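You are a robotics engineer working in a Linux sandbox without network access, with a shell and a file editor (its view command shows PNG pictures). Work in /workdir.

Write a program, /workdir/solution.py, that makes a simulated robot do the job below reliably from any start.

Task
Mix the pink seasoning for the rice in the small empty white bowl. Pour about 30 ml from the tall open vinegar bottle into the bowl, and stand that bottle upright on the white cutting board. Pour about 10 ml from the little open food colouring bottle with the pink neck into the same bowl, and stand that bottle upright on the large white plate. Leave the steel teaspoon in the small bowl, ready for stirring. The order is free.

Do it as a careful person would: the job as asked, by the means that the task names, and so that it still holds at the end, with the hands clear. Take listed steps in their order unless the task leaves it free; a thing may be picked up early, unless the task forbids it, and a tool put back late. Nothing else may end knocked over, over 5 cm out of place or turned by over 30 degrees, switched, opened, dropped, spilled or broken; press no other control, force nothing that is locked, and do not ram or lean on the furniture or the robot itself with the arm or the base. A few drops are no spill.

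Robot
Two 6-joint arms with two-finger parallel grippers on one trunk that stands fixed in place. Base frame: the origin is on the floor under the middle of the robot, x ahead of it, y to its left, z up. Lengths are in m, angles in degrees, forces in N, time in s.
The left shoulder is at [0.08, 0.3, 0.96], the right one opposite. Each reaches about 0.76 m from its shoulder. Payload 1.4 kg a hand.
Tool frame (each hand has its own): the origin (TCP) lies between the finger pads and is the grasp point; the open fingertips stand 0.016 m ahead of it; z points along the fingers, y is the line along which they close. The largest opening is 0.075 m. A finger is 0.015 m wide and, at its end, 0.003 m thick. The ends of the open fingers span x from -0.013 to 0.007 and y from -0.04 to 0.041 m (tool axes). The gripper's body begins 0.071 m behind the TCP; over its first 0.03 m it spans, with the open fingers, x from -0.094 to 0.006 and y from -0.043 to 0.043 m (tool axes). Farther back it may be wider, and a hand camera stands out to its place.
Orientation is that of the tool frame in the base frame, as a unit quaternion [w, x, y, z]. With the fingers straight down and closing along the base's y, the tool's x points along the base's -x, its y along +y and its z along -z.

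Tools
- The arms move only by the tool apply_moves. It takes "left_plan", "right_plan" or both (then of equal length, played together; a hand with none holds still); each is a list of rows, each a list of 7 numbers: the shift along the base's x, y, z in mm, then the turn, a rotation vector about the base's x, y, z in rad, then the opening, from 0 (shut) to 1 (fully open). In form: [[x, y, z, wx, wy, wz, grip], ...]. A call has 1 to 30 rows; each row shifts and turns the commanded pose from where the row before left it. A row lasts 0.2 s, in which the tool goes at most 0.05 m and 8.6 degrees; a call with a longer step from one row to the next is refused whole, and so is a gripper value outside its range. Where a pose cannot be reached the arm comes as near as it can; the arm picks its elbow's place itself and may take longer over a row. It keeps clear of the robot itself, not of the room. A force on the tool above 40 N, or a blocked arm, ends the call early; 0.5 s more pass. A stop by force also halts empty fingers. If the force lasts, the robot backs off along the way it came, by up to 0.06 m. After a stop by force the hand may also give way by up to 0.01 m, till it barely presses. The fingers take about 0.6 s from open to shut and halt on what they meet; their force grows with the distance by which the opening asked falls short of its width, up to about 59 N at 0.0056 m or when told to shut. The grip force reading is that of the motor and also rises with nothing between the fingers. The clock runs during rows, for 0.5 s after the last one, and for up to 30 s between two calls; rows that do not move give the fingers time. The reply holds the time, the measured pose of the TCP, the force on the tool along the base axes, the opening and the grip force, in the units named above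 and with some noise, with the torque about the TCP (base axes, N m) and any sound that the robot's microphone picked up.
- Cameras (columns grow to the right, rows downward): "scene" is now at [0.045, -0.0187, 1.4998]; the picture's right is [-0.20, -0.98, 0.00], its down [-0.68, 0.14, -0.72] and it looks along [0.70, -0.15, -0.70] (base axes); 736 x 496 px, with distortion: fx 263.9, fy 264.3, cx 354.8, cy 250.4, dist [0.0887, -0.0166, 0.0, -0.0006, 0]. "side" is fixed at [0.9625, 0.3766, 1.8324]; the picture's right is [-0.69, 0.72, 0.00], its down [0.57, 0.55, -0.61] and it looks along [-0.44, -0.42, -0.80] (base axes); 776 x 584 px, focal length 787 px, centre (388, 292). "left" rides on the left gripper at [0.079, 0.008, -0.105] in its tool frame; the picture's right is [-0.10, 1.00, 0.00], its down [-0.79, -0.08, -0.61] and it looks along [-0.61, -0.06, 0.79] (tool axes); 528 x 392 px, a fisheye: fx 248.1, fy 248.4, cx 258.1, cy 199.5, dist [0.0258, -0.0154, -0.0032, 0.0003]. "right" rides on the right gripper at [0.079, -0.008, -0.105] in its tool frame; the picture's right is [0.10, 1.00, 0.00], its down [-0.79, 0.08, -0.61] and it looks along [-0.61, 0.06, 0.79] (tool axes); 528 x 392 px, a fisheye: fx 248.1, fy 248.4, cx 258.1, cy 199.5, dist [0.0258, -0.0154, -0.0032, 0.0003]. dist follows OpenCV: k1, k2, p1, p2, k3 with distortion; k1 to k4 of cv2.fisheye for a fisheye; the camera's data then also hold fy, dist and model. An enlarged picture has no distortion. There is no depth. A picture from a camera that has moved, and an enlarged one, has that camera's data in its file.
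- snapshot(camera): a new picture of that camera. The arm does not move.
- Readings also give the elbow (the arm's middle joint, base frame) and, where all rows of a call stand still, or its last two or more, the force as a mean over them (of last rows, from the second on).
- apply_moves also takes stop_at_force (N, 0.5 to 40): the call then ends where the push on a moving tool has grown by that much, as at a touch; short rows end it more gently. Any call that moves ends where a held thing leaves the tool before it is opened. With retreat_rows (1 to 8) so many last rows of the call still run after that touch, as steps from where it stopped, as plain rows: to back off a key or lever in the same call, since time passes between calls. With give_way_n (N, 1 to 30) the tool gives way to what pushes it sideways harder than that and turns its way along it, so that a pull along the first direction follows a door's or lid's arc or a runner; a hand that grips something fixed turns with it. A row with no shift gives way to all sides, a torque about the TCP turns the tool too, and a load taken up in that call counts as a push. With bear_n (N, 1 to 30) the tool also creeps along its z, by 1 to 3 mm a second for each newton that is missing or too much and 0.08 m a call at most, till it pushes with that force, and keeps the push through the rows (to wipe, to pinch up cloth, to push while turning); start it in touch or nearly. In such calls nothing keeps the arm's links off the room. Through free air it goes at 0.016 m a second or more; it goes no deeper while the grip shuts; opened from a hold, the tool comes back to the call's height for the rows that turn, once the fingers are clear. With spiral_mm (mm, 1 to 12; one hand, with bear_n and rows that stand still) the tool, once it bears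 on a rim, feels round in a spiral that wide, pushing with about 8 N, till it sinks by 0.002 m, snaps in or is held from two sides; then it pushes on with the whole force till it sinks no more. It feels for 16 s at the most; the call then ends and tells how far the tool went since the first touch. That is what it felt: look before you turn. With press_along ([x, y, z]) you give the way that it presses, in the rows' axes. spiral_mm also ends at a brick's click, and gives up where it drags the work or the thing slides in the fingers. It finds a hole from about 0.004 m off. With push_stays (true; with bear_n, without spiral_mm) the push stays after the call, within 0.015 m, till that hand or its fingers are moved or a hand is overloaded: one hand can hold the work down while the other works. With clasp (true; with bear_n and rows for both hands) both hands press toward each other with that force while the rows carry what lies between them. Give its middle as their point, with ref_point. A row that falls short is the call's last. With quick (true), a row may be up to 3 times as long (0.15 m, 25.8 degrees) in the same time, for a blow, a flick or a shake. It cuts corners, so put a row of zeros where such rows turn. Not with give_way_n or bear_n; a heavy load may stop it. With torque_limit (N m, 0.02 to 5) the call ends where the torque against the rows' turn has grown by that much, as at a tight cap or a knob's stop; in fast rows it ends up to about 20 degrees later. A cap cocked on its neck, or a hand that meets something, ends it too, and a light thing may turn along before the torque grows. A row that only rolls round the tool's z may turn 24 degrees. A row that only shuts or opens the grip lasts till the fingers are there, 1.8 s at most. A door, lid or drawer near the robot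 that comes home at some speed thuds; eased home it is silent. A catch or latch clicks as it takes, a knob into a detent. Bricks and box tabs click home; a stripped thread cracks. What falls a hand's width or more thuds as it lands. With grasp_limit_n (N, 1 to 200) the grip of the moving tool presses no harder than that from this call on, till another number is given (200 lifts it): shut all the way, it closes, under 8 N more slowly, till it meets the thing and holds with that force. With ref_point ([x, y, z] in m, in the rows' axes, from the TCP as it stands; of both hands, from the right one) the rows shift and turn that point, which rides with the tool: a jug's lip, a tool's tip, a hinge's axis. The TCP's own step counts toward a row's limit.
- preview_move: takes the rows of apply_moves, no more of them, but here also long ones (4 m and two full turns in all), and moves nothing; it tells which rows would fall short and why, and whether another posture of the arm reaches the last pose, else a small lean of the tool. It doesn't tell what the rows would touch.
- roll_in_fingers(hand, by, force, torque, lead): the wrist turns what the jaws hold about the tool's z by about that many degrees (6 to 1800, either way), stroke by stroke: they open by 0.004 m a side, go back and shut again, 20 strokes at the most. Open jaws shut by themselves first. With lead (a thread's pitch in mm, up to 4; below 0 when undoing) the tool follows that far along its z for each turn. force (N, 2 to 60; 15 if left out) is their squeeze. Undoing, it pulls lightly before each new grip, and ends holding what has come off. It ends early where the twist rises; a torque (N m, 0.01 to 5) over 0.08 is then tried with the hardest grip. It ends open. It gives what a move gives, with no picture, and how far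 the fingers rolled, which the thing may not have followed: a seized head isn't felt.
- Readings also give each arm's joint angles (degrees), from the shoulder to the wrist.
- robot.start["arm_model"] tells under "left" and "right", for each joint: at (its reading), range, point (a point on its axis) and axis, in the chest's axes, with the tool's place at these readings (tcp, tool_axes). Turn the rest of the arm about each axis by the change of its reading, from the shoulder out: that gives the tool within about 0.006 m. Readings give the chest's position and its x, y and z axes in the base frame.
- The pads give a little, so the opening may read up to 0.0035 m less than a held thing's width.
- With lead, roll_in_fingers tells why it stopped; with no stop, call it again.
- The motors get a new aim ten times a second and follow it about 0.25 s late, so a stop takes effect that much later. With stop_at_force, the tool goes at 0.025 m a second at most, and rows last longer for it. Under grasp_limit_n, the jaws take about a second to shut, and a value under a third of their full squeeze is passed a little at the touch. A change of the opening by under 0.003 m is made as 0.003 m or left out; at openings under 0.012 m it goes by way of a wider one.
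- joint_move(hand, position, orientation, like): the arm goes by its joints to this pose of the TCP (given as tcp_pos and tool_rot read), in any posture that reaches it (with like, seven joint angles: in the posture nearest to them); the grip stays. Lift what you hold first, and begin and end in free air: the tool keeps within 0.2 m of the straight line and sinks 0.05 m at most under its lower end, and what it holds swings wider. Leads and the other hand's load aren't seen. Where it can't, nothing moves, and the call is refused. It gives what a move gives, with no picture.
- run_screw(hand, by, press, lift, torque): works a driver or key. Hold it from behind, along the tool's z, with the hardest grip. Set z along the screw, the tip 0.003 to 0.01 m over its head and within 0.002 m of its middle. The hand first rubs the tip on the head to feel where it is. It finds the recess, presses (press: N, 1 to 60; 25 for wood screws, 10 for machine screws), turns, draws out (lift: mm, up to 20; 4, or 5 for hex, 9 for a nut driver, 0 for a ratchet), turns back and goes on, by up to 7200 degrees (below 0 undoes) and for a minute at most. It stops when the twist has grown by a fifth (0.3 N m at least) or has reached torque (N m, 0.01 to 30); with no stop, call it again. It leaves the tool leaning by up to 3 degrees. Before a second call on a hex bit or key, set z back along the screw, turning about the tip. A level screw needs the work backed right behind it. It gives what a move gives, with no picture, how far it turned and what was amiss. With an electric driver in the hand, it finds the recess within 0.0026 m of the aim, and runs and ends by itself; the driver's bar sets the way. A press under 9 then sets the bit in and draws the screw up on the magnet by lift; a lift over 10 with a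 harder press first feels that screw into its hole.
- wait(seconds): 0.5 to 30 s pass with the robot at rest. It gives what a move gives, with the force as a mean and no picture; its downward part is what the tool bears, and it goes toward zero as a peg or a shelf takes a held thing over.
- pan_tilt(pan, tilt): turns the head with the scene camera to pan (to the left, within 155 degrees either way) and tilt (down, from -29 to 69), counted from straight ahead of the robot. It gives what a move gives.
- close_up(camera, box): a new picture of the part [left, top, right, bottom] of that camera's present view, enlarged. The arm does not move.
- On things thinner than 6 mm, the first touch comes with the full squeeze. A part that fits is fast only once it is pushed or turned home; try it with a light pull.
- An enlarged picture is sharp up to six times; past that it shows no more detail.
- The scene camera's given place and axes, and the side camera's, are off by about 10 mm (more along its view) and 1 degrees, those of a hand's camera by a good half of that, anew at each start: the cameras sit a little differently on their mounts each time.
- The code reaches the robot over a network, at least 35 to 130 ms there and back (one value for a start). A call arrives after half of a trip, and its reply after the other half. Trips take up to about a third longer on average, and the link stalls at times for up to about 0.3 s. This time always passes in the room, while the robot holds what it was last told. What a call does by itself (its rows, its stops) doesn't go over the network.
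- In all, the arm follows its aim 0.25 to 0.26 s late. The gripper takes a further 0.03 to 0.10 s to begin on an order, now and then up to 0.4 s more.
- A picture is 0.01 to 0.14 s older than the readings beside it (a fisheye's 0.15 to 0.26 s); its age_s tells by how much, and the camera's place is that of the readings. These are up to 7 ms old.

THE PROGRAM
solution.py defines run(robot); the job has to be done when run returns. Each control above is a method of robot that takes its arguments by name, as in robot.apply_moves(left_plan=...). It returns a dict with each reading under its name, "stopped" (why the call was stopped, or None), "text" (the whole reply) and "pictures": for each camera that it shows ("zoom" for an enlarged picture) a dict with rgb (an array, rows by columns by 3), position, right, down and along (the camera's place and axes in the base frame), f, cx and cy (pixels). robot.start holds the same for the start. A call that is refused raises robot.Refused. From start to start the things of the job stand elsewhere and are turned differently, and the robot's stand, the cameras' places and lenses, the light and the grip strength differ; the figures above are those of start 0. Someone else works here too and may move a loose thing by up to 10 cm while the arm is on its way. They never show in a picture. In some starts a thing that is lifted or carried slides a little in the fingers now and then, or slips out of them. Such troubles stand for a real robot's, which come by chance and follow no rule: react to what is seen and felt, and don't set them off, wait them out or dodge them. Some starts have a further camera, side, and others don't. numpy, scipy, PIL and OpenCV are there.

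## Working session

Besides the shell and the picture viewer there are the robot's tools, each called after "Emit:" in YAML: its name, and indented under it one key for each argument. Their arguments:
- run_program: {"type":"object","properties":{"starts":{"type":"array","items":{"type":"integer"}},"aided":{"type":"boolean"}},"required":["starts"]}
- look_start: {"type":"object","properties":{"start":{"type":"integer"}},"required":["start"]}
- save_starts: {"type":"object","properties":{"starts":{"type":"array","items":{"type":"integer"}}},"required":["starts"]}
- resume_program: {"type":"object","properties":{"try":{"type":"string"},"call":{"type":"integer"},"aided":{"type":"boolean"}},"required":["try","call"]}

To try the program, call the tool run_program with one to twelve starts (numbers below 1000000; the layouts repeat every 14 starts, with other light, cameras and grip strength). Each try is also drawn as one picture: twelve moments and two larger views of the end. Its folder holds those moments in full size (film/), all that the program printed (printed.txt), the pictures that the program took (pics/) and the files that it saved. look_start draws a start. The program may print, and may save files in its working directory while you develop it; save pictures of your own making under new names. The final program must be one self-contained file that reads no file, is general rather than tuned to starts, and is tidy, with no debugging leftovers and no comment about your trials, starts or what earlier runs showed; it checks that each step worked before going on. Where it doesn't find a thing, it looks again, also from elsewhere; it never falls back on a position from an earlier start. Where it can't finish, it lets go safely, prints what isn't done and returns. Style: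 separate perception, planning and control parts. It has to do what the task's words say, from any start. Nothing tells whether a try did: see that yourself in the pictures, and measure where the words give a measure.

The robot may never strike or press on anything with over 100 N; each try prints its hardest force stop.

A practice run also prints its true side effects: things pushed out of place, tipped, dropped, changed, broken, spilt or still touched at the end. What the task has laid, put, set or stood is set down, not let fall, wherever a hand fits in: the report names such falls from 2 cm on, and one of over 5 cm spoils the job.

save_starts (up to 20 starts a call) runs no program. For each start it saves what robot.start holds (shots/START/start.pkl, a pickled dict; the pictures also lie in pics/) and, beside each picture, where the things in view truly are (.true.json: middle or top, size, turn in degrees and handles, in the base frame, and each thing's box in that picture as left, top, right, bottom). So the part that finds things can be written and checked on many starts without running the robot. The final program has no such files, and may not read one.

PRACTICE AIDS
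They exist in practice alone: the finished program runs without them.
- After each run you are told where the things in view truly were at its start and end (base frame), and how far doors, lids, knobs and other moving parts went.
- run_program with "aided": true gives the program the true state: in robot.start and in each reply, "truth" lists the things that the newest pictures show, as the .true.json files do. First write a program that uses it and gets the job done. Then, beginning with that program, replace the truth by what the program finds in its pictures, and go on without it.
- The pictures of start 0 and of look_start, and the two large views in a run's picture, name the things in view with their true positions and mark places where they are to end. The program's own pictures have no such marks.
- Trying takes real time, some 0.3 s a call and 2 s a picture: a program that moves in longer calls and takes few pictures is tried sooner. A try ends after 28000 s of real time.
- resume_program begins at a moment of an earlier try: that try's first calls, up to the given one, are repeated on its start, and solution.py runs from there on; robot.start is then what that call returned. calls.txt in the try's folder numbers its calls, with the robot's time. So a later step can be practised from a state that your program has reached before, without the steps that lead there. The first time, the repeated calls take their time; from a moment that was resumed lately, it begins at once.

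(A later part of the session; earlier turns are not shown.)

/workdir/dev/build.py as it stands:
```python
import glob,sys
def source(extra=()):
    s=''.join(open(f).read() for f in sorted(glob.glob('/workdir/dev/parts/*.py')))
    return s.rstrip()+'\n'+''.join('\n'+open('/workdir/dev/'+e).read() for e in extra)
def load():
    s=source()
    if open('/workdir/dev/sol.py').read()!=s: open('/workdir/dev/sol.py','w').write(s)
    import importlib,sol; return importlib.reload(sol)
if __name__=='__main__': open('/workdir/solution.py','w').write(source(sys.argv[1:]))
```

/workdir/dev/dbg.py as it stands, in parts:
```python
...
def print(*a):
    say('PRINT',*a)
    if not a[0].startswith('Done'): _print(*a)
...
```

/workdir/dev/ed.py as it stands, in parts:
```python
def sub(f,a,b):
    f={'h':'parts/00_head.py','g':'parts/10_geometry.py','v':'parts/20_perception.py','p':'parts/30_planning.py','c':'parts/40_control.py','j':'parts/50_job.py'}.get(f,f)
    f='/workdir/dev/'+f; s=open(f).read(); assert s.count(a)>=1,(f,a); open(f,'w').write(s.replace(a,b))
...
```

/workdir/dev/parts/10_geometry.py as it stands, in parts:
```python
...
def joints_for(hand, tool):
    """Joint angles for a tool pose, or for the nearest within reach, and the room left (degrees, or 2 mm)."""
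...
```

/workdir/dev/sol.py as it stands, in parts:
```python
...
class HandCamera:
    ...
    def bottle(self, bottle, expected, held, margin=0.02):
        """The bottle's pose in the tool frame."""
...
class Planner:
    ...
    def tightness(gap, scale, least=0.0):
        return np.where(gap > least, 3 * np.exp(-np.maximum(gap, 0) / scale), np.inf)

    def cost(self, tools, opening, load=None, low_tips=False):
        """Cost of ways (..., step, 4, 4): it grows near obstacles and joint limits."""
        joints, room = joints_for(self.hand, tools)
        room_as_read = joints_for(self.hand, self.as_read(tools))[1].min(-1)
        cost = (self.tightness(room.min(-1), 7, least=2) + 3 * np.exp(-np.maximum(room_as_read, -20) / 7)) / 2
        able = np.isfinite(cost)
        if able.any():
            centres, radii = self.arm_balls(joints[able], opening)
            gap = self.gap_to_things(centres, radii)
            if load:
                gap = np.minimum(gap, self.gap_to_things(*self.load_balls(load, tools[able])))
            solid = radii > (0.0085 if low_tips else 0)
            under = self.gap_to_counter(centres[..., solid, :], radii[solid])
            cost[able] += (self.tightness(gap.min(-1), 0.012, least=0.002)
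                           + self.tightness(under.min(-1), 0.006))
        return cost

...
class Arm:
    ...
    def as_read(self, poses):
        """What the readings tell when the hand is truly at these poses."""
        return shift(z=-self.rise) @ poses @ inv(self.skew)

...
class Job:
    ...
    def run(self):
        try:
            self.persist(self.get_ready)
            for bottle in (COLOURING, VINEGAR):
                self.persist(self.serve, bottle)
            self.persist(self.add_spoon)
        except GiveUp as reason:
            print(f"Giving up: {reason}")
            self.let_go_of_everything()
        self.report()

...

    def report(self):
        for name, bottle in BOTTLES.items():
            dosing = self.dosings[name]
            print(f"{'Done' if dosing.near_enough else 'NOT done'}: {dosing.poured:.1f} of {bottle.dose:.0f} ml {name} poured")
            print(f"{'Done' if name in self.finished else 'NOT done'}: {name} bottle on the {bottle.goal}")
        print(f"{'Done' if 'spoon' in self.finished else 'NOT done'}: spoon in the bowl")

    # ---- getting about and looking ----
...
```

Emit:
run_program:
  starts: [212,213,214,215,216,217,218,219,220,221,222,223]

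```text
start 212: the program crashed; ended at 73 s after 53 calls; force stops 0; side effects: colouring tipped; colouring is still touched; picture: runs/028_start212/film.png
truly, at the start (base frame, m): rice vinegar bottle middle [0.568, -0.224, 0.999], turned -75.0 degrees; small rice bowl middle [0.529, -0.008, 0.93], turned -125.0 degrees; board top [0.765, 0.03, 0.911], turned -88.0 degrees; food colouring bottle middle [0.482, 0.126, 0.943], turned 71.0 degrees; serving plate top [0.52, 0.27, 0.906], turned -90.0 degrees; teaspoon middle [0.372, 0.066, 0.907], turned -75.0 degrees; serving plate middle [0.52, 0.27, 0.91], turned -90.0 degrees; vinegar cap middle [0.5, -0.35, 0.908], turned -90.0 degrees; right unit drawer middle [0.577, -0.25, 0.78], slid to 0.0 (shut 0.0, open 0.475); colouring cap middle [0.6, 0.38, 0.908], turned -90.0 degrees; right middle cupboard door middle [0.379, 0.226, 0.51], turned to 0.0 degrees (shut 0.0, open 108.0)
truly, at the end (base frame, m): rice vinegar bottle middle [0.568, -0.224, 0.999], turned -75.0 degrees; small rice bowl middle [0.529, -0.008, 0.93], turned -125.0 degrees; board top [0.765, 0.03, 0.911], turned -88.0 degrees; food colouring bottle middle [0.562, 0.023, 1.021], turned 3.0 degrees; serving plate top [0.52, 0.27, 0.906], turned -90.0 degrees; teaspoon middle [0.372, 0.066, 0.907], turned -75.0 degrees; white board middle [0.765, 0.03, 0.905], turned -88.0 degrees; serving plate middle [0.52, 0.27, 0.91], turned -90.0 degrees; right unit drawer middle [0.577, -0.25, 0.78], slid to 0.0 (shut 0.0, open 0.475); colouring cap middle [0.6, 0.38, 0.908], turned -90.0 degrees; vinegar cap middle [0.5, -0.35, 0.908], turned -90.0 degrees; salt dish middle [0.965, 0.075, 0.915], turned -90.0 degrees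; dip dish middle [0.88, -0.245, 0.913], turned -90.0 degrees
truly, parts that move: right unit drawer slides from 0 (shut) to 475 (open) mm: 0 at the start, 0 to 0 on the way, 0 at the end; right middle cupboard door turns from 0 (shut) to 108 (open) degrees: 0 at the start, 0 to 0 on the way, 0 at the end
Traceback (most recent call last):
  File "solution.py", line 1918, in run
    try: j.run()
         ~~~~~^^
  File "solution.py", line 1476, in run
    self.persist(self.serve, bottle)
    ~~~~~~~~~~~~^^^^^^^^^^^^^^^^^^^^
  File "solution.py", line 1487, in persist
    if step(*arguments):
       ~~~~^^^^^^^^^^^^
  File "solution.py", line 1593, in serve
    self.dose(arm, bottle, dosing)
    ~~~~~~~~~^^^^^^^^^^^^^^^^^^^^^
  File "solution.py", line 1673, in dose
    if pour and np.isfinite(planner.pour_cost(pour, load)):
                            ~~~~~~~~~~~~~~~~~^^^^^^^^^^^^
  File "solution.py", line 1077, in pour_cost
    return self.without(load.name).cost(load.tool_for(pour.pose(angles)), load.width, load)
           ~~~~~~~~~~~~~~~~~~~~~~~~~~~~^^^^^^^^^^^^^^^^^^^^^^^^^^^^^^^^^^^^^^^^^^^^^^^^^^^^
  File "solution.py", line 1020, in cost
    cost[able] += (self.tightness(gap.min(-1), 0.012, least=0.002)
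    ~~~~^^^^^^
TypeError: 'numpy.float64' object does not support item assignment

start 213: the program crashed; ended at 96 s after 60 calls; force stops 0; side effects: colouring tipped; colouring is still touched; picture: runs/028_start213/film.png
truly, at the start (base frame, m): rice vinegar bottle middle [0.547, -0.33, 0.999], turned -12.0 degrees; small rice bowl middle [0.524, -0.128, 0.93], turned 158.0 degrees; board top [0.765, -0.02, 0.911], turned -88.0 degrees; food colouring bottle middle [0.546, 0.04, 0.943], turned -7.0 degrees; serving plate top [0.445, 0.232, 0.906], turned 112.0 degrees; teaspoon middle [0.418, -0.164, 0.907], turned -89.0 degrees; serving plate middle [0.445, 0.232, 0.91], turned 112.0 degrees; vinegar cap middle [0.5, -0.4, 0.908], turned -90.0 degrees; right unit drawer middle [0.577, -0.3, 0.78], slid to 0.0 (shut 0.0, open 0.475); colouring cap middle [0.6, 0.33, 0.908], turned -90.0 degrees; right middle cupboard door middle [0.379, 0.176, 0.51], turned to 0.0 degrees (shut 0.0, open 108.0)
truly, at the end (base frame, m): rice vinegar bottle middle [0.547, -0.33, 0.999], turned -12.0 degrees; small rice bowl middle [0.524, -0.128, 0.93], turned 158.0 degrees; board top [0.765, -0.02, 0.911], turned -88.0 degrees; food colouring bottle middle [0.533, -0.164, 1.005], turned 48.0 degrees; serving plate top [0.445, 0.232, 0.906], turned 112.0 degrees; teaspoon middle [0.418, -0.164, 0.907], turned -89.0 degrees; vinegar cap middle [0.5, -0.4, 0.908], turned -90.0 degrees; right unit drawer middle [0.577, -0.3, 0.78], slid to 0.0 (shut 0.0, open 0.475); white board middle [0.765, -0.02, 0.905], turned -88.0 degrees; dip dish middle [0.88, -0.295, 0.913], turned -90.0 degrees; serving plate middle [0.445, 0.232, 0.91], turned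 112.0 degrees
truly, parts that move: right unit drawer slides from 0 (shut) to 475 (open) mm: 0 at the start, 0 to 0 on the way, 0 at the end; right middle cupboard door turns from 0 (shut) to 108 (open) degrees: 0 at the start, 0 to 0 on the way, 0 at the end
Trying again: the bowl is not seen where it was
Traceback (most recent call last):
  File "solution.py", line 1918, in run
    try: j.run()
         ~~~~~^^
  File "solution.py", line 1476, in run
    self.persist(self.serve, bottle)
    ~~~~~~~~~~~~^^^^^^^^^^^^^^^^^^^^
  File "solution.py", line 1487, in persist
    if step(*arguments):
       ~~~~^^^^^^^^^^^^
  File "solution.py", line 1593, in serve
    self.dose(arm, bottle, dosing)
    ~~~~~~~~~^^^^^^^^^^^^^^^^^^^^^
  File "solution.py", line 1673, in dose
    if pour and np.isfinite(planner.pour_cost(pour, load)):
                            ~~~~~~~~~~~~~~~~~^^^^^^^^^^^^
  File "solution.py", line 1077, in pour_cost
    return self.without(load.name).cost(load.tool_for(pour.pose(angles)), load.width, load)
           ~~~~~~~~~~~~~~~~~~~~~~~~~~~~^^^^^^^^^^^^^^^^^^^^^^^^^^^^^^^^^^^^^^^^^^^^^^^^^^^^
  File "solution.py", line 1020, in cost
    cost[able] += (self.tightness(gap.min(-1), 0.012, least=0.002)
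    ~~~~^^^^^^
TypeError: 'numpy.float64' object does not support item assignment

start 214: the program crashed; ended at 70 s after 51 calls; force stops 0; side effects: colouring tipped; colouring is still touched; picture: runs/028_start214/film.png
truly, at the start (base frame, m): rice vinegar bottle middle [0.692, -0.32, 0.999], turned 90.0 degrees; small rice bowl middle [0.57, -0.035, 0.93], turned 4.0 degrees; board top [0.815, -0.02, 0.911], turned -88.0 degrees; food colouring bottle middle [0.425, 0.054, 0.943], turned 75.0 degrees; serving plate top [0.487, 0.273, 0.906], turned -20.0 degrees; teaspoon middle [0.507, -0.195, 0.907], turned -1.0 degrees; serving plate middle [0.487, 0.273, 0.91], turned -20.0 degrees; vinegar cap middle [0.55, -0.4, 0.908], turned -90.0 degrees; right unit drawer middle [0.627, -0.3, 0.78], slid to 0.0 (shut 0.0, open 0.475); colouring cap middle [0.65, 0.33, 0.908], turned -90.0 degrees; right middle cupboard door middle [0.429, 0.176, 0.51], turned to 0.0 degrees (shut 0.0, open 108.0)
truly, at the end (base frame, m): rice vinegar bottle middle [0.692, -0.32, 0.999], turned 90.0 degrees; small rice bowl middle [0.57, -0.035, 0.93], turned 4.0 degrees; board top [0.815, -0.02, 0.911], turned -88.0 degrees; food colouring bottle middle [0.609, 0.007, 1.016], turned -4.0 degrees; serving plate top [0.487, 0.273, 0.906], turned -20.0 degrees; teaspoon middle [0.507, -0.195, 0.907], turned -1.0 degrees; white board middle [0.815, -0.02, 0.905], turned -88.0 degrees; serving plate middle [0.487, 0.273, 0.91], turned -20.0 degrees; colouring cap middle [0.65, 0.33, 0.908], turned -90.0 degrees; right unit drawer middle [0.627, -0.3, 0.78], slid to 0.0 (shut 0.0, open 0.475); vinegar cap middle [0.55, -0.4, 0.908], turned -90.0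 degrees; salt dish middle [1.015, 0.025, 0.915], turned -90.0 degrees
truly, parts that move: right unit drawer slides from 0 (shut) to 475 (open) mm: 0 at the start, 0 to 0 on the way, 0 at the end; right middle cupboard door turns from 0 (shut) to 108 (open) degrees: 0 at the start, 0 to 0 on the way, 0 at the end
Traceback (most recent call last):
  File "solution.py", line 1918, in run
    try: j.run()
         ~~~~~^^
  File "solution.py", line 1476, in run
    self.persist(self.serve, bottle)
    ~~~~~~~~~~~~^^^^^^^^^^^^^^^^^^^^
  File "solution.py", line 1487, in persist
    if step(*arguments):
       ~~~~^^^^^^^^^^^^
  File "solution.py", line 1593, in serve
    self.dose(arm, bottle, dosing)
    ~~~~~~~~~^^^^^^^^^^^^^^^^^^^^^
  File "solution.py", line 1673, in dose
    if pour and np.isfinite(planner.pour_cost(pour, load)):
                            ~~~~~~~~~~~~~~~~~^^^^^^^^^^^^
  File "solution.py", line 1077, in pour_cost
    return self.without(load.name).cost(load.tool_for(pour.pose(angles)), load.width, load)
           ~~~~~~~~~~~~~~~~~~~~~~~~~~~~^^^^^^^^^^^^^^^^^^^^^^^^^^^^^^^^^^^^^^^^^^^^^^^^^^^^
  File "solution.py", line 1020, in cost
    cost[able] += (self.tightness(gap.min(-1), 0.012, least=0.002)
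    ~~~~^^^^^^
TypeError: 'numpy.float64' object does not support item assignment

start 215: the program crashed; ended at 92 s after 64 calls; force stops 0; side effects: colouring tipped; colouring is still touched; picture: runs/028_start215/film.png
truly, at the start (base frame, m): rice vinegar bottle middle [0.44, -0.271, 0.999], turned 11.0 degrees; small rice bowl middle [0.537, -0.008, 0.93], turned -87.0 degrees; board top [0.765, 0.03, 0.911], turned -88.0 degrees; food colouring bottle middle [0.579, 0.129, 0.943], turned 61.0 degrees; serving plate top [0.52, 0.27, 0.906], turned -90.0 degrees; teaspoon middle [0.393, -0.082, 0.907], turned -143.0 degrees; vinegar cap middle [0.5, -0.35, 0.908], turned -90.0 degrees; serving plate middle [0.52, 0.27, 0.91], turned -90.0 degrees; right unit drawer middle [0.577, -0.25, 0.78], slid to 0.0 (shut 0.0, open 0.475); colouring cap middle [0.6, 0.38, 0.908], turned -90.0 degrees; right middle cupboard door middle [0.379, 0.226, 0.51], turned to 0.0 degrees (shut 0.0, open 108.0)
truly, at the end (base frame, m): rice vinegar bottle middle [0.44, -0.271, 0.999], turned 11.0 degrees; small rice bowl middle [0.537, -0.008, 0.93], turned -87.0 degrees; board top [0.765, 0.03, 0.911], turned -88.0 degrees; food colouring bottle middle [0.522, -0.059, 1.031], turned 102.0 degrees; serving plate top [0.52, 0.27, 0.906], turned -90.0 degrees; teaspoon middle [0.393, -0.082, 0.907], turned -143.0 degrees; white board middle [0.765, 0.03, 0.905], turned -88.0 degrees; vinegar cap middle [0.5, -0.35, 0.908], turned -90.0 degrees; right unit drawer middle [0.577, -0.25, 0.78], slid to 0.0 (shut 0.0, open 0.475); serving plate middle [0.52, 0.27, 0.91], turned -90.0 degrees; dip dish middle [0.88, -0.245, 0.913], turned -90.0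 degrees
truly, parts that move: right unit drawer slides from 0 (shut) to 475 (open) mm: 0 at the start, 0 to 0 on the way, 0 at the end; right middle cupboard door turns from 0 (shut) to 108 (open) degrees: 0 at the start, 0 to 0 on the way, 0 at the end
Trying again: the colouring is not quite where it was expected
Traceback (most recent call last):
  File "solution.py", line 1918, in run
    try: j.run()
         ~~~~~^^
  File "solution.py", line 1476, in run
    self.persist(self.serve, bottle)
    ~~~~~~~~~~~~^^^^^^^^^^^^^^^^^^^^
  File "solution.py", line 1487, in persist
    if step(*arguments):
       ~~~~^^^^^^^^^^^^
  File "solution.py", line 1593, in serve
    self.dose(arm, bottle, dosing)
    ~~~~~~~~~^^^^^^^^^^^^^^^^^^^^^
  File "solution.py", line 1673, in dose
    if pour and np.isfinite(planner.pour_cost(pour, load)):
                            ~~~~~~~~~~~~~~~~~^^^^^^^^^^^^
  File "solution.py", line 1077, in pour_cost
    return self.without(load.name).cost(load.tool_for(pour.pose(angles)), load.width, load)
           ~~~~~~~~~~~~~~~~~~~~~~~~~~~~^^^^^^^^^^^^^^^^^^^^^^^^^^^^^^^^^^^^^^^^^^^^^^^^^^^^
  File "solution.py", line 1020, in cost
    cost[able] += (self.tightness(gap.min(-1), 0.012, least=0.002)
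    ~~~~^^^^^^
TypeError: 'numpy.float64' object does not support item assignment

start 216: the program crashed; ended at 77 s after 56 calls; force stops 0; side effects: colouring tipped; colouring is still touched; picture: runs/028_start216/film.png
truly, at the start (base frame, m): rice vinegar bottle middle [0.582, -0.207, 0.999], turned -82.0 degrees; small rice bowl middle [0.521, -0.063, 0.93], turned 21.0 degrees; board top [0.765, 0.03, 0.911], turned -88.0 degrees; food colouring bottle middle [0.563, 0.077, 0.943], turned -152.0 degrees; serving plate top [0.428, 0.366, 0.906], turned 75.0 degrees; teaspoon middle [0.385, 0.074, 0.907], turned 97.0 degrees; vinegar cap middle [0.5, -0.35, 0.908], turned -90.0 degrees; serving plate middle [0.428, 0.366, 0.91], turned 75.0 degrees; right unit drawer middle [0.577, -0.25, 0.78], slid to 0.0 (shut 0.0, open 0.475); colouring cap middle [0.6, 0.38, 0.908], turned -90.0 degrees
truly, at the end (base frame, m): rice vinegar bottle middle [0.582, -0.207, 0.999], turned -82.0 degrees; small rice bowl middle [0.521, -0.063, 0.93], turned 21.0 degrees; board top [0.765, 0.03, 0.911], turned -88.0 degrees; food colouring bottle middle [0.564, 0.0, 1.023], turned 126.0 degrees; serving plate top [0.428, 0.366, 0.906], turned 75.0 degrees; teaspoon middle [0.385, 0.074, 0.907], turned 97.0 degrees; white board middle [0.765, 0.03, 0.905], turned -88.0 degrees; right unit drawer middle [0.577, -0.25, 0.78], slid to 0.0 (shut 0.0, open 0.475); vinegar cap middle [0.5, -0.35, 0.908], turned -90.0 degrees; colouring cap middle [0.6, 0.38, 0.908], turned -90.0 degrees; serving plate middle [0.428, 0.366, 0.91], turned 75.0 degrees; dip dish middle [0.88, -0.245, 0.913], turned -90.0 degrees; salt dish middle [0.965, 0.075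, 0.915], turned -90.0 degrees
truly, parts that move: right unit drawer slides from 0 (shut) to 475 (open) mm: 0 at the start, 0 to 0 on the way, 0 at the end
Traceback (most recent call last):
  File "solution.py", line 1918, in run
    try: j.run()
         ~~~~~^^
  File "solution.py", line 1476, in run
    self.persist(self.serve, bottle)
    ~~~~~~~~~~~~^^^^^^^^^^^^^^^^^^^^
  File "solution.py", line 1487, in persist
    if step(*arguments):
       ~~~~^^^^^^^^^^^^
  File "solution.py", line 1593, in serve
    self.dose(arm, bottle, dosing)
    ~~~~~~~~~^^^^^^^^^^^^^^^^^^^^^
  File "solution.py", line 1673, in dose
    if pour and np.isfinite(planner.pour_cost(pour, load)):
                            ~~~~~~~~~~~~~~~~~^^^^^^^^^^^^
  File "solution.py", line 1077, in pour_cost
    return self.without(load.name).cost(load.tool_for(pour.pose(angles)), load.width, load)
           ~~~~~~~~~~~~~~~~~~~~~~~~~~~~^^^^^^^^^^^^^^^^^^^^^^^^^^^^^^^^^^^^^^^^^^^^^^^^^^^^
  File "solution.py", line 1020, in cost
    cost[able] += (self.tightness(gap.min(-1), 0.012, least=0.002)
    ~~~~^^^^^^
TypeError: 'numpy.float64' object does not support item assignment

start 217: the program crashed; ended at 73 s after 54 calls; force stops 0; side effects: colouring tipped; colouring is still touched; picture: runs/028_start217/film.png
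truly, at the start (base frame, m): rice vinegar bottle middle [0.687, -0.268, 0.999], turned 53.0 degrees; small rice bowl middle [0.563, -0.138, 0.93], turned 70.0 degrees; board top [0.815, -0.02, 0.911], turned -88.0 degrees; food colouring bottle middle [0.648, 0.002, 0.943], turned -78.0 degrees; serving plate top [0.488, 0.258, 0.906], turned 174.0 degrees; teaspoon middle [0.414, -0.032, 0.907], turned -98.0 degrees; serving plate middle [0.488, 0.258, 0.91], turned 174.0 degrees; vinegar cap middle [0.55, -0.4, 0.908], turned -90.0 degrees; right unit drawer middle [0.627, -0.3, 0.78], slid to 0.0 (shut 0.0, open 0.475); colouring cap middle [0.65, 0.33, 0.908], turned -90.0 degrees; right middle cupboard door middle [0.429, 0.176, 0.51], turned to 0.0 degrees (shut 0.0, open 108.0)
truly, at the end (base frame, m): rice vinegar bottle middle [0.687, -0.268, 0.999], turned 53.0 degrees; small rice bowl middle [0.563, -0.138, 0.93], turned 70.0 degrees; board top [0.815, -0.02, 0.911], turned -88.0 degrees; food colouring bottle middle [0.581, -0.102, 1.013], turned -106.0 degrees; serving plate top [0.488, 0.258, 0.906], turned 174.0 degrees; teaspoon middle [0.414, -0.032, 0.907], turned -98.0 degrees; white board middle [0.815, -0.02, 0.905], turned -88.0 degrees; right unit drawer middle [0.627, -0.3, 0.78], slid to 0.0 (shut 0.0, open 0.475); vinegar cap middle [0.55, -0.4, 0.908], turned -90.0 degrees; serving plate middle [0.488, 0.258, 0.91], turned 174.0 degrees; dip dish middle [0.93, -0.295, 0.913], turned -90.0 degrees
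truly, parts that move: right unit drawer slides from 0 (shut) to 475 (open) mm: 0 at the start, 0 to 0 on the way, 0 at the end; right middle cupboard door turns from 0 (shut) to 108 (open) degrees: 0 at the start, 0 to 0 on the way, 0 at the end
Traceback (most recent call last):
  File "solution.py", line 1918, in run
    try: j.run()
         ~~~~~^^
  File "solution.py", line 1476, in run
    self.persist(self.serve, bottle)
    ~~~~~~~~~~~~^^^^^^^^^^^^^^^^^^^^
  File "solution.py", line 1487, in persist
    if step(*arguments):
       ~~~~^^^^^^^^^^^^
  File "solution.py", line 1593, in serve
    self.dose(arm, bottle, dosing)
    ~~~~~~~~~^^^^^^^^^^^^^^^^^^^^^
  File "solution.py", line 1673, in dose
    if pour and np.isfinite(planner.pour_cost(pour, load)):
                            ~~~~~~~~~~~~~~~~~^^^^^^^^^^^^
  File "solution.py", line 1077, in pour_cost
    return self.without(load.name).cost(load.tool_for(pour.pose(angles)), load.width, load)
           ~~~~~~~~~~~~~~~~~~~~~~~~~~~~^^^^^^^^^^^^^^^^^^^^^^^^^^^^^^^^^^^^^^^^^^^^^^^^^^^^
  File "solution.py", line 1020, in cost
    cost[able] += (self.tightness(gap.min(-1), 0.012, least=0.002)
    ~~~~^^^^^^
TypeError: 'numpy.float64' object does not support item assignment

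start 218: the program crashed; ended at 74 s after 55 calls; force stops 0; side effects: colouring tipped; colouring is still touched; picture: runs/028_start218/film.png
truly, at the start (base frame, m): rice vinegar bottle middle [0.44, -0.178, 0.999], turned -157.0 degrees; small rice bowl middle [0.524, -0.049, 0.93], turned 66.0 degrees; board top [0.765, 0.03, 0.911], turned -88.0 degrees; food colouring bottle middle [0.584, 0.116, 0.943], turned 26.0 degrees; serving plate top [0.468, 0.379, 0.906], turned -95.0 degrees; teaspoon middle [0.41, -0.05, 0.907], turned -90.0 degrees; vinegar cap middle [0.5, -0.35, 0.908], turned -90.0 degrees; serving plate middle [0.468, 0.379, 0.91], turned -95.0 degrees; right unit drawer middle [0.577, -0.25, 0.78], slid to 0.0 (shut 0.0, open 0.475); colouring cap middle [0.6, 0.38, 0.908], turned -90.0 degrees; right middle cupboard door middle [0.379, 0.226, 0.51], turned to 0.0 degrees (shut 0.0, open 108.0)
truly, at the end (base frame, m): rice vinegar bottle middle [0.44, -0.178, 0.999], turned -157.0 degrees; small rice bowl middle [0.524, -0.049, 0.93], turned 66.0 degrees; board top [0.765, 0.03, 0.911], turned -88.0 degrees; food colouring bottle middle [0.55, 0.017, 1.007], turned -61.0 degrees; serving plate top [0.468, 0.379, 0.906], turned -95.0 degrees; teaspoon middle [0.41, -0.05, 0.907], turned -90.0 degrees; white board middle [0.765, 0.03, 0.905], turned -88.0 degrees; right unit drawer middle [0.577, -0.25, 0.78], slid to 0.0 (shut 0.0, open 0.475); vinegar cap middle [0.5, -0.35, 0.908], turned -90.0 degrees; colouring cap middle [0.6, 0.38, 0.908], turned -90.0 degrees; serving plate middle [0.468, 0.379, 0.91], turned -95.0 degrees; salt dish middle [0.965, 0.075, 0.915], turned -90.0 degrees; dip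 dish middle [0.88, -0.245, 0.913], turned -90.0 degrees
truly, parts that move: right unit drawer slides from 0 (shut) to 475 (open) mm: 0 at the start, 0 to 0 on the way, 0 at the end; right middle cupboard door turns from 0 (shut) to 108 (open) degrees: 0 at the start, 0 to 0 on the way, 0 at the end
Traceback (most recent call last):
  File "solution.py", line 1918, in run
    try: j.run()
         ~~~~~^^
  File "solution.py", line 1476, in run
    self.persist(self.serve, bottle)
    ~~~~~~~~~~~~^^^^^^^^^^^^^^^^^^^^
  File "solution.py", line 1487, in persist
    if step(*arguments):
       ~~~~^^^^^^^^^^^^
  File "solution.py", line 1593, in serve
    self.dose(arm, bottle, dosing)
    ~~~~~~~~~^^^^^^^^^^^^^^^^^^^^^
  File "solution.py", line 1673, in dose
    if pour and np.isfinite(planner.pour_cost(pour, load)):
                            ~~~~~~~~~~~~~~~~~^^^^^^^^^^^^
  File "solution.py", line 1077, in pour_cost
    return self.without(load.name).cost(load.tool_for(pour.pose(angles)), load.width, load)
           ~~~~~~~~~~~~~~~~~~~~~~~~~~~~^^^^^^^^^^^^^^^^^^^^^^^^^^^^^^^^^^^^^^^^^^^^^^^^^^^^
  File "solution.py", line 1020, in cost
    cost[able] += (self.tightness(gap.min(-1), 0.012, least=0.002)
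    ~~~~^^^^^^
TypeError: 'numpy.float64' object does not support item assignment

start 219: the program crashed; ended at 76 s after 53 calls; force stops 0; side effects: colouring tipped; colouring is still touched; picture: runs/028_start219/film.png
truly, at the start (base frame, m): rice vinegar bottle middle [0.558, -0.1, 0.999], turned 16.0 degrees; small rice bowl middle [0.519, 0.055, 0.93], turned 121.0 degrees; board top [0.765, 0.03, 0.911], turned -88.0 degrees; food colouring bottle middle [0.391, 0.064, 0.943], turned -163.0 degrees; serving plate top [0.52, 0.27, 0.906], turned -90.0 degrees; teaspoon middle [0.418, -0.108, 0.907], turned 81.0 degrees; serving plate middle [0.52, 0.27, 0.91], turned -90.0 degrees; vinegar cap middle [0.5, -0.35, 0.908], turned -90.0 degrees; right unit drawer middle [0.577, -0.25, 0.78], slid to 0.0 (shut 0.0, open 0.475); colouring cap middle [0.6, 0.38, 0.908], turned -90.0 degrees; right middle cupboard door middle [0.379, 0.226, 0.51], turned to 0.0 degrees (shut 0.0, open 108.0)
truly, at the end (base frame, m): rice vinegar bottle middle [0.558, -0.1, 0.999], turned 16.0 degrees; small rice bowl middle [0.519, 0.055, 0.93], turned 121.0 degrees; board top [0.765, 0.03, 0.911], turned -88.0 degrees; food colouring bottle middle [0.507, 0.026, 1.019], turned -87.0 degrees; serving plate top [0.52, 0.27, 0.906], turned -90.0 degrees; teaspoon middle [0.418, -0.108, 0.907], turned 81.0 degrees; serving plate middle [0.52, 0.27, 0.91], turned -90.0 degrees; white board middle [0.765, 0.03, 0.905], turned -88.0 degrees; right unit drawer middle [0.577, -0.25, 0.78], slid to 0.0 (shut 0.0, open 0.475); colouring cap middle [0.6, 0.38, 0.908], turned -90.0 degrees; vinegar cap middle [0.5, -0.35, 0.908], turned -90.0 degrees
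truly, parts that move: right unit drawer slides from 0 (shut) to 475 (open) mm: 0 at the start, 0 to 0 on the way, 0 at the end; right middle cupboard door turns from 0 (shut) to 108 (open) degrees: 0 at the start, 0 to 0 on the way, 0 at the end
Traceback (most recent call last):
  File "solution.py", line 1918, in run
    try: j.run()
         ~~~~~^^
  File "solution.py", line 1476, in run
    self.persist(self.serve, bottle)
    ~~~~~~~~~~~~^^^^^^^^^^^^^^^^^^^^
  File "solution.py", line 1487, in persist
    if step(*arguments):
       ~~~~^^^^^^^^^^^^
  File "solution.py", line 1593, in serve
    self.dose(arm, bottle, dosing)
    ~~~~~~~~~^^^^^^^^^^^^^^^^^^^^^
  File "solution.py", line 1673, in dose
    if pour and np.isfinite(planner.pour_cost(pour, load)):
                            ~~~~~~~~~~~~~~~~~^^^^^^^^^^^^
  File "solution.py", line 1077, in pour_cost
    return self.without(load.name).cost(load.tool_for(pour.pose(angles)), load.width, load)
           ~~~~~~~~~~~~~~~~~~~~~~~~~~~~^^^^^^^^^^^^^^^^^^^^^^^^^^^^^^^^^^^^^^^^^^^^^^^^^^^^
  File "solution.py", line 1020, in cost
    cost[able] += (self.tightness(gap.min(-1), 0.012, least=0.002)
    ~~~~^^^^^^
TypeError: 'numpy.float64' object does not support item assignment

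start 220: the program crashed; ended at 72 s after 52 calls; force stops 0; side effects: colouring tipped; colouring is still touched; picture: runs/028_start220/film.png
truly, at the start (base frame, m): rice vinegar bottle middle [0.528, -0.256, 0.999], turned -111.0 degrees; small rice bowl middle [0.6, -0.107, 0.93], turned 179.0 degrees; board top [0.815, -0.02, 0.911], turned -88.0 degrees; food colouring bottle middle [0.512, 0.001, 0.943], turned 116.0 degrees; serving plate top [0.464, 0.208, 0.906], turned -1.0 degrees; teaspoon middle [0.441, -0.05, 0.907], turned 101.0 degrees; serving plate middle [0.464, 0.208, 0.91], turned -1.0 degrees; vinegar cap middle [0.55, -0.4, 0.908], turned -90.0 degrees; right unit drawer middle [0.627, -0.3, 0.78], slid to 0.0 (shut 0.0, open 0.475); colouring cap middle [0.65, 0.33, 0.908], turned -90.0 degrees; right middle cupboard door middle [0.429, 0.176, 0.51], turned to 0.0 degrees (shut 0.0, open 108.0)
truly, at the end (base frame, m): rice vinegar bottle middle [0.528, -0.256, 0.999], turned -111.0 degrees; small rice bowl middle [0.6, -0.107, 0.93], turned 179.0 degrees; board top [0.815, -0.02, 0.911], turned -88.0 degrees; food colouring bottle middle [0.608, -0.064, 1.028], turned 32.0 degrees; serving plate top [0.464, 0.208, 0.906], turned -1.0 degrees; teaspoon middle [0.441, -0.05, 0.907], turned 101.0 degrees; white board middle [0.815, -0.02, 0.905], turned -88.0 degrees; right unit drawer middle [0.627, -0.3, 0.78], slid to 0.0 (shut 0.0, open 0.475); serving plate middle [0.464, 0.208, 0.91], turned -1.0 degrees; vinegar cap middle [0.55, -0.4, 0.908], turned -90.0 degrees; dip dish middle [0.93, -0.295, 0.913], turned -90.0 degrees; colouring cap middle [0.65, 0.33, 0.908], turned -90.0 degrees; salt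 dish middle [1.015, 0.025, 0.915], turned -90.0 degrees
truly, parts that move: right unit drawer slides from 0 (shut) to 475 (open) mm: 0 at the start, 0 to 0 on the way, 0 at the end; right middle cupboard door turns from 0 (shut) to 108 (open) degrees: 0 at the start, 0 to 0 on the way, 0 at the end
Traceback (most recent call last):
  File "solution.py", line 1918, in run
    try: j.run()
         ~~~~~^^
  File "solution.py", line 1476, in run
    self.persist(self.serve, bottle)
    ~~~~~~~~~~~~^^^^^^^^^^^^^^^^^^^^
  File "solution.py", line 1487, in persist
    if step(*arguments):
       ~~~~^^^^^^^^^^^^
  File "solution.py", line 1593, in serve
    self.dose(arm, bottle, dosing)
    ~~~~~~~~~^^^^^^^^^^^^^^^^^^^^^
  File "solution.py", line 1673, in dose
    if pour and np.isfinite(planner.pour_cost(pour, load)):
                            ~~~~~~~~~~~~~~~~~^^^^^^^^^^^^
  File "solution.py", line 1077, in pour_cost
    return self.without(load.name).cost(load.tool_for(pour.pose(angles)), load.width, load)
           ~~~~~~~~~~~~~~~~~~~~~~~~~~~~^^^^^^^^^^^^^^^^^^^^^^^^^^^^^^^^^^^^^^^^^^^^^^^^^^^^
  File "solution.py", line 1020, in cost
    cost[able] += (self.tightness(gap.min(-1), 0.012, least=0.002)
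    ~~~~^^^^^^
TypeError: 'numpy.float64' object does not support item assignment

start 221: the program crashed; ended at 75 s after 53 calls; force stops 0; side effects: colouring tipped; colouring is still touched; picture: runs/028_start221/film.png
truly, at the start (base frame, m): rice vinegar bottle middle [0.574, -0.292, 0.999], turned 67.0 degrees; small rice bowl middle [0.528, 0.059, 0.93], turned 39.0 degrees; board top [0.765, 0.08, 0.911], turned -88.0 degrees; food colouring bottle middle [0.383, 0.19, 0.943], turned -17.0 degrees; serving plate top [0.52, 0.32, 0.906], turned -90.0 degrees; teaspoon middle [0.39, 0.041, 0.907], turned 111.0 degrees; vinegar cap middle [0.5, -0.3, 0.908], turned -90.0 degrees; serving plate middle [0.52, 0.32, 0.91], turned -90.0 degrees; right unit drawer middle [0.577, -0.2, 0.78], slid to 0.0 (shut 0.0, open 0.475); colouring cap middle [0.6, 0.43, 0.908], turned -90.0 degrees; right middle cupboard door middle [0.379, 0.276, 0.51], turned to 0.0 degrees (shut 0.0, open 108.0)
truly, at the end (base frame, m): rice vinegar bottle middle [0.574, -0.292, 0.999], turned 67.0 degrees; small rice bowl middle [0.528, 0.059, 0.93], turned 39.0 degrees; board top [0.765, 0.08, 0.911], turned -88.0 degrees; food colouring bottle middle [0.507, 0.016, 1.009], turned 25.0 degrees; serving plate top [0.52, 0.32, 0.906], turned -90.0 degrees; teaspoon middle [0.39, 0.041, 0.907], turned 111.0 degrees; white board middle [0.765, 0.08, 0.905], turned -88.0 degrees; serving plate middle [0.52, 0.32, 0.91], turned -90.0 degrees; right unit drawer middle [0.577, -0.2, 0.78], slid to 0.0 (shut 0.0, open 0.475); vinegar cap middle [0.5, -0.3, 0.908], turned -90.0 degrees; colouring cap middle [0.6, 0.43, 0.908], turned -90.0 degrees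; dip dish middle [0.88, -0.195, 0.913], turned -90.0 degrees
truly, parts that move: right unit drawer slides from 0 (shut) to 475 (open) mm: 0 at the start, 0 to 0 on the way, 0 at the end; right middle cupboard door turns from 0 (shut) to 108 (open) degrees: 0 at the start, 0 to 0 on the way, 0 at the end
Traceback (most recent call last):
  File "solution.py", line 1918, in run
    try: j.run()
         ~~~~~^^
  File "solution.py", line 1476, in run
    self.persist(self.serve, bottle)
    ~~~~~~~~~~~~^^^^^^^^^^^^^^^^^^^^
  File "solution.py", line 1487, in persist
    if step(*arguments):
       ~~~~^^^^^^^^^^^^
  File "solution.py", line 1593, in serve
    self.dose(arm, bottle, dosing)
    ~~~~~~~~~^^^^^^^^^^^^^^^^^^^^^
  File "solution.py", line 1673, in dose
    if pour and np.isfinite(planner.pour_cost(pour, load)):
                            ~~~~~~~~~~~~~~~~~^^^^^^^^^^^^
  File "solution.py", line 1077, in pour_cost
    return self.without(load.name).cost(load.tool_for(pour.pose(angles)), load.width, load)
           ~~~~~~~~~~~~~~~~~~~~~~~~~~~~^^^^^^^^^^^^^^^^^^^^^^^^^^^^^^^^^^^^^^^^^^^^^^^^^^^^
  File "solution.py", line 1020, in cost
    cost[able] += (self.tightness(gap.min(-1), 0.012, least=0.002)
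    ~~~~^^^^^^
TypeError: 'numpy.float64' object does not support item assignment

start 222: the program crashed; ended at 72 s after 52 calls; force stops 0; side effects: colouring tipped; colouring is still touched; picture: runs/028_start222/film.png
truly, at the start (base frame, m): rice vinegar bottle middle [0.55, -0.15, 0.999], turned 102.0 degrees; small rice bowl middle [0.595, -0.03, 0.93], turned 105.0 degrees; board top [0.815, -0.02, 0.911], turned -88.0 degrees; food colouring bottle middle [0.473, 0.054, 0.943], turned 7.0 degrees; serving plate top [0.487, 0.229, 0.906], turned -104.0 degrees; teaspoon middle [0.409, -0.114, 0.907], turned 89.0 degrees; serving plate middle [0.487, 0.229, 0.91], turned -104.0 degrees; vinegar cap middle [0.55, -0.4, 0.908], turned -90.0 degrees; right unit drawer middle [0.627, -0.3, 0.78], slid to 0.0 (shut 0.0, open 0.475); colouring cap middle [0.65, 0.33, 0.908], turned -90.0 degrees; right middle cupboard door middle [0.429, 0.176, 0.51], turned to 0.0 degrees (shut 0.0, open 108.0)
truly, at the end (base frame, m): rice vinegar bottle middle [0.55, -0.15, 0.999], turned 102.0 degrees; small rice bowl middle [0.595, -0.03, 0.93], turned 105.0 degrees; board top [0.815, -0.02, 0.911], turned -88.0 degrees; food colouring bottle middle [0.572, -0.049, 1.026], turned 54.0 degrees; serving plate top [0.487, 0.229, 0.906], turned -104.0 degrees; teaspoon middle [0.409, -0.114, 0.907], turned 89.0 degrees; white board middle [0.815, -0.02, 0.905], turned -88.0 degrees; serving plate middle [0.487, 0.229, 0.91], turned -104.0 degrees; right unit drawer middle [0.627, -0.3, 0.78], slid to 0.0 (shut 0.0, open 0.475); vinegar cap middle [0.55, -0.4, 0.908], turned -90.0 degrees; colouring cap middle [0.65, 0.33, 0.908],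 turned -90.0 degrees
truly, parts that move: right unit drawer slides from 0 (shut) to 475 (open) mm: 0 at the start, 0 to 0 on the way, 0 at the end; right middle cupboard door turns from 0 (shut) to 108 (open) degrees: 0 at the start, 0 to 0 on the way, 0 at the end
Traceback (most recent call last):
  File "solution.py", line 1918, in run
    try: j.run()
         ~~~~~^^
  File "solution.py", line 1476, in run
    self.persist(self.serve, bottle)
    ~~~~~~~~~~~~^^^^^^^^^^^^^^^^^^^^
  File "solution.py", line 1487, in persist
    if step(*arguments):
       ~~~~^^^^^^^^^^^^
  File "solution.py", line 1593, in serve
    self.dose(arm, bottle, dosing)
    ~~~~~~~~~^^^^^^^^^^^^^^^^^^^^^
  File "solution.py", line 1673, in dose
    if pour and np.isfinite(planner.pour_cost(pour, load)):
                            ~~~~~~~~~~~~~~~~~^^^^^^^^^^^^
  File "solution.py", line 1077, in pour_cost
    return self.without(load.name).cost(load.tool_for(pour.pose(angles)), load.width, load)
           ~~~~~~~~~~~~~~~~~~~~~~~~~~~~^^^^^^^^^^^^^^^^^^^^^^^^^^^^^^^^^^^^^^^^^^^^^^^^^^^^
  File "solution.py", line 1020, in cost
    cost[able] += (self.tightness(gap.min(-1), 0.012, least=0.002)
    ~~~~^^^^^^
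TypeError: 'numpy.float64' object does not support item assignment

start 223: the program crashed; ended at 69 s after 53 calls; force stops 0; side effects: colouring tipped; colouring is still touched; picture: runs/028_start223/film.png
truly, at the start (base frame, m): rice vinegar bottle middle [0.384, -0.239, 0.999], turned 55.0 degrees; small rice bowl middle [0.527, -0.084, 0.93], turned -21.0 degrees; board top [0.765, 0.03, 0.911], turned -88.0 degrees; food colouring bottle middle [0.574, 0.077, 0.943], turned 134.0 degrees; serving plate top [0.52, 0.27, 0.906], turned -90.0 degrees; teaspoon middle [0.392, -0.083, 0.907], turned 90.0 degrees; vinegar cap middle [0.5, -0.35, 0.908], turned -90.0 degrees; serving plate middle [0.52, 0.27, 0.91], turned -90.0 degrees; colouring cap middle [0.6, 0.38, 0.908], turned -90.0 degrees; right unit drawer middle [0.577, -0.25, 0.78], slid to 0.0 (shut 0.0, open 0.475); right middle cupboard door middle [0.379, 0.226, 0.51], turned to 0.0 degrees (shut 0.0, open 108.0)
truly, at the end (base frame, m): rice vinegar bottle middle [0.384, -0.239, 0.999], turned 55.0 degrees; small rice bowl middle [0.527, -0.084, 0.93], turned -21.0 degrees; board top [0.765, 0.03, 0.911], turned -88.0 degrees; food colouring bottle middle [0.52, -0.119, 1.023], turned 153.0 degrees; serving plate top [0.52, 0.27, 0.906], turned -90.0 degrees; teaspoon middle [0.392, -0.083, 0.907], turned 90.0 degrees; vinegar cap middle [0.5, -0.35, 0.908], turned -90.0 degrees; right unit drawer middle [0.577, -0.25, 0.78], slid to 0.0 (shut 0.0, open 0.475); white board middle [0.765, 0.03, 0.905], turned -88.0 degrees; serving plate middle [0.52, 0.27, 0.91], turned -90.0 degrees; dip dish middle [0.88, -0.245, 0.913], turned -90.0 degrees
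truly, parts that move: right unit drawer slides from 0 (shut) to 475 (open) mm: 0 at the start, 0 to 0 on the way, 0 at the end; right middle cupboard door turns from 0 (shut) to 108 (open) degrees: 0 at the start, 0 to 0 on the way, 0 at the end
Traceback (most recent call last):
  File "solution.py", line 1918, in run
    try: j.run()
         ~~~~~^^
  File "solution.py", line 1476, in run
    self.persist(self.serve, bottle)
    ~~~~~~~~~~~~^^^^^^^^^^^^^^^^^^^^
  File "solution.py", line 1487, in persist
    if step(*arguments):
       ~~~~^^^^^^^^^^^^
  File "solution.py", line 1593, in serve
    self.dose(arm, bottle, dosing)
    ~~~~~~~~~^^^^^^^^^^^^^^^^^^^^^
  File "solution.py", line 1673, in dose
    if pour and np.isfinite(planner.pour_cost(pour, load)):
                            ~~~~~~~~~~~~~~~~~^^^^^^^^^^^^
  File "solution.py", line 1077, in pour_cost
    return self.without(load.name).cost(load.tool_for(pour.pose(angles)), load.width, load)
           ~~~~~~~~~~~~~~~~~~~~~~~~~~~~^^^^^^^^^^^^^^^^^^^^^^^^^^^^^^^^^^^^^^^^^^^^^^^^^^^^
  File "solution.py", line 1020, in cost
    cost[able] += (self.tightness(gap.min(-1), 0.012, least=0.002)
    ~~~~^^^^^^
TypeError: 'numpy.float64' object does not support item assignment
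```

```bash
cd /workdir/dev; cat ed.py; cat > e35.py <<'EOF'
from ed import *
sub('p','''        room_as_read = joints_for(self.hand, self.as_read(tools))[1].min(-1)
        cost = (self.tightness(room.min(-1), 7, least=2) + 3 * np.exp(-np.maximum(room_as_read, -20) / 7)) / 2
''','''        room_as_read = joints_for(self.hand, self.as_read(tools))[1].min(-1)
        cost = self.tightness(room.min(-1), 7, least=2)
        cost[...] = (cost + 3 * np.exp(-np.maximum(room_as_read, -20) / 7)) / 2
''')
sub('j','''        except GiveUp as reason:
            print(f"Giving up: {reason}")
''','''        except Exception as reason:  # whatever ends the job, nothing is left hanging in a hand
            print(f"Giving up: {reason!r}")
''')
sub('j','''            dosing = self.dosings[name]
            print(f"{'Done' if dosing.near_enough else 'NOT done'}: {dosing.poured:.1f} of {bottle.dose:.0f} ml {name} poured")
            print(f"{'Done' if name in self.finished else 'NOT done'}: {name} bottle on the {bottle.goal}")
        print(f"{'Done' if 'spoon' in self.finished else 'NOT done'}: spoon in the bowl")
''','''            dosing = self.dosings[name]
            tell(dosing.near_enough, f"{dosing.poured:.1f} of {bottle.dose:.0f} ml {name} poured")
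            tell(name in self.finished, f"{name} bottle on the {bottle.goal}")
        tell("spoon" in self.finished, "spoon in the bowl")
''')
sub('j','''    def report(self):
''','''    def report(self):
        def tell(done, what):
            print(f"{'Done' if done else 'NOT done'}: {what}")

''')
EOF
python3 e35.py; python3 build.py dbg.py; cd ..; python3 -c "import solution"
```

```text
def sub(f,a,b):
    f={'h':'parts/00_head.py','g':'parts/10_geometry.py','v':'parts/20_perception.py','p':'parts/30_planning.py','c':'parts/40_control.py','j':'parts/50_job.py'}.get(f,f)
    f='/workdir/dev/'+f; s=open(f).read(); assert s.count(a)>=1,(f,a); open(f,'w').write(s.replace(a,b))
import re
def between(f,a,b,new):
    f={'h':'parts/00_head.py','g':'parts/10_geometry.py','v':'parts/20_perception.py','p':'parts/30_planning.py','c':'parts/40_control.py','j':'parts/50_job.py'}.get(f,f)
    f='/workdir/dev/'+f; s=open(f).read(); i=s.index(a); j=s.index(b,i) if b else len(s); open(f,'w').write(s[:i]+new+s[j:])
```

Emit:
run_program:
  starts: [220]

```text
start 220: the program ran to its end; ended at 481 s after 286 calls; force stops 0; side effects: none; picture: runs/029_start220/film.png
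truly, at the start (base frame, m): rice vinegar bottle middle [0.528, -0.256, 0.999], turned -111.0 degrees; small rice bowl middle [0.6, -0.107, 0.93], turned 179.0 degrees; board top [0.815, -0.02, 0.911], turned -88.0 degrees; food colouring bottle middle [0.512, 0.001, 0.943], turned 116.0 degrees; serving plate top [0.464, 0.208, 0.906], turned -1.0 degrees; teaspoon middle [0.441, -0.05, 0.907], turned 101.0 degrees; serving plate middle [0.464, 0.208, 0.91], turned -1.0 degrees; vinegar cap middle [0.55, -0.4, 0.908], turned -90.0 degrees; right unit drawer middle [0.627, -0.3, 0.78], slid to 0.0 (shut 0.0, open 0.475); colouring cap middle [0.65, 0.33, 0.908], turned -90.0 degrees; right middle cupboard door middle [0.429, 0.176, 0.51], turned to 0.0 degrees (shut 0.0, open 108.0)
truly, at the end (base frame, m): rice vinegar bottle middle [0.742, 0.085, 1.01], turned -67.0 degrees; small rice bowl middle [0.6, -0.107, 0.93], turned 180.0 degrees; board top [0.815, -0.02, 0.911], turned -89.0 degrees; food colouring bottle middle [0.457, 0.203, 0.949], turned 154.0 degrees; serving plate top [0.464, 0.208, 0.906], turned -1.0 degrees; teaspoon middle [0.636, -0.102, 0.95], turned 167.0 degrees
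truly, parts that move: right unit drawer slides from 0 (shut) to 475 (open) mm: 0 at the start, 0 to 0 on the way, 0 at the end; right middle cupboard door turns from 0 (shut) to 108 (open) degrees: 0 at the start, 0 to 0 on the way, 0 at the end; lunch box catch turns from 0 (shut) to 100 (open) degrees: 0 at the start, 0 to 0 on the way, 0 at the end
Trying again: the bowl is not seen where it was
col . . 86.2:3.4 88.2:4.3 90.2:8.6 90.7:10.0 = 10.1
vin . . . . . 87.2:4.6 87.0:6.1 88.3:16.2 87.8:17.2 88.2:22.1 88.7:29.8 = 29.2
```

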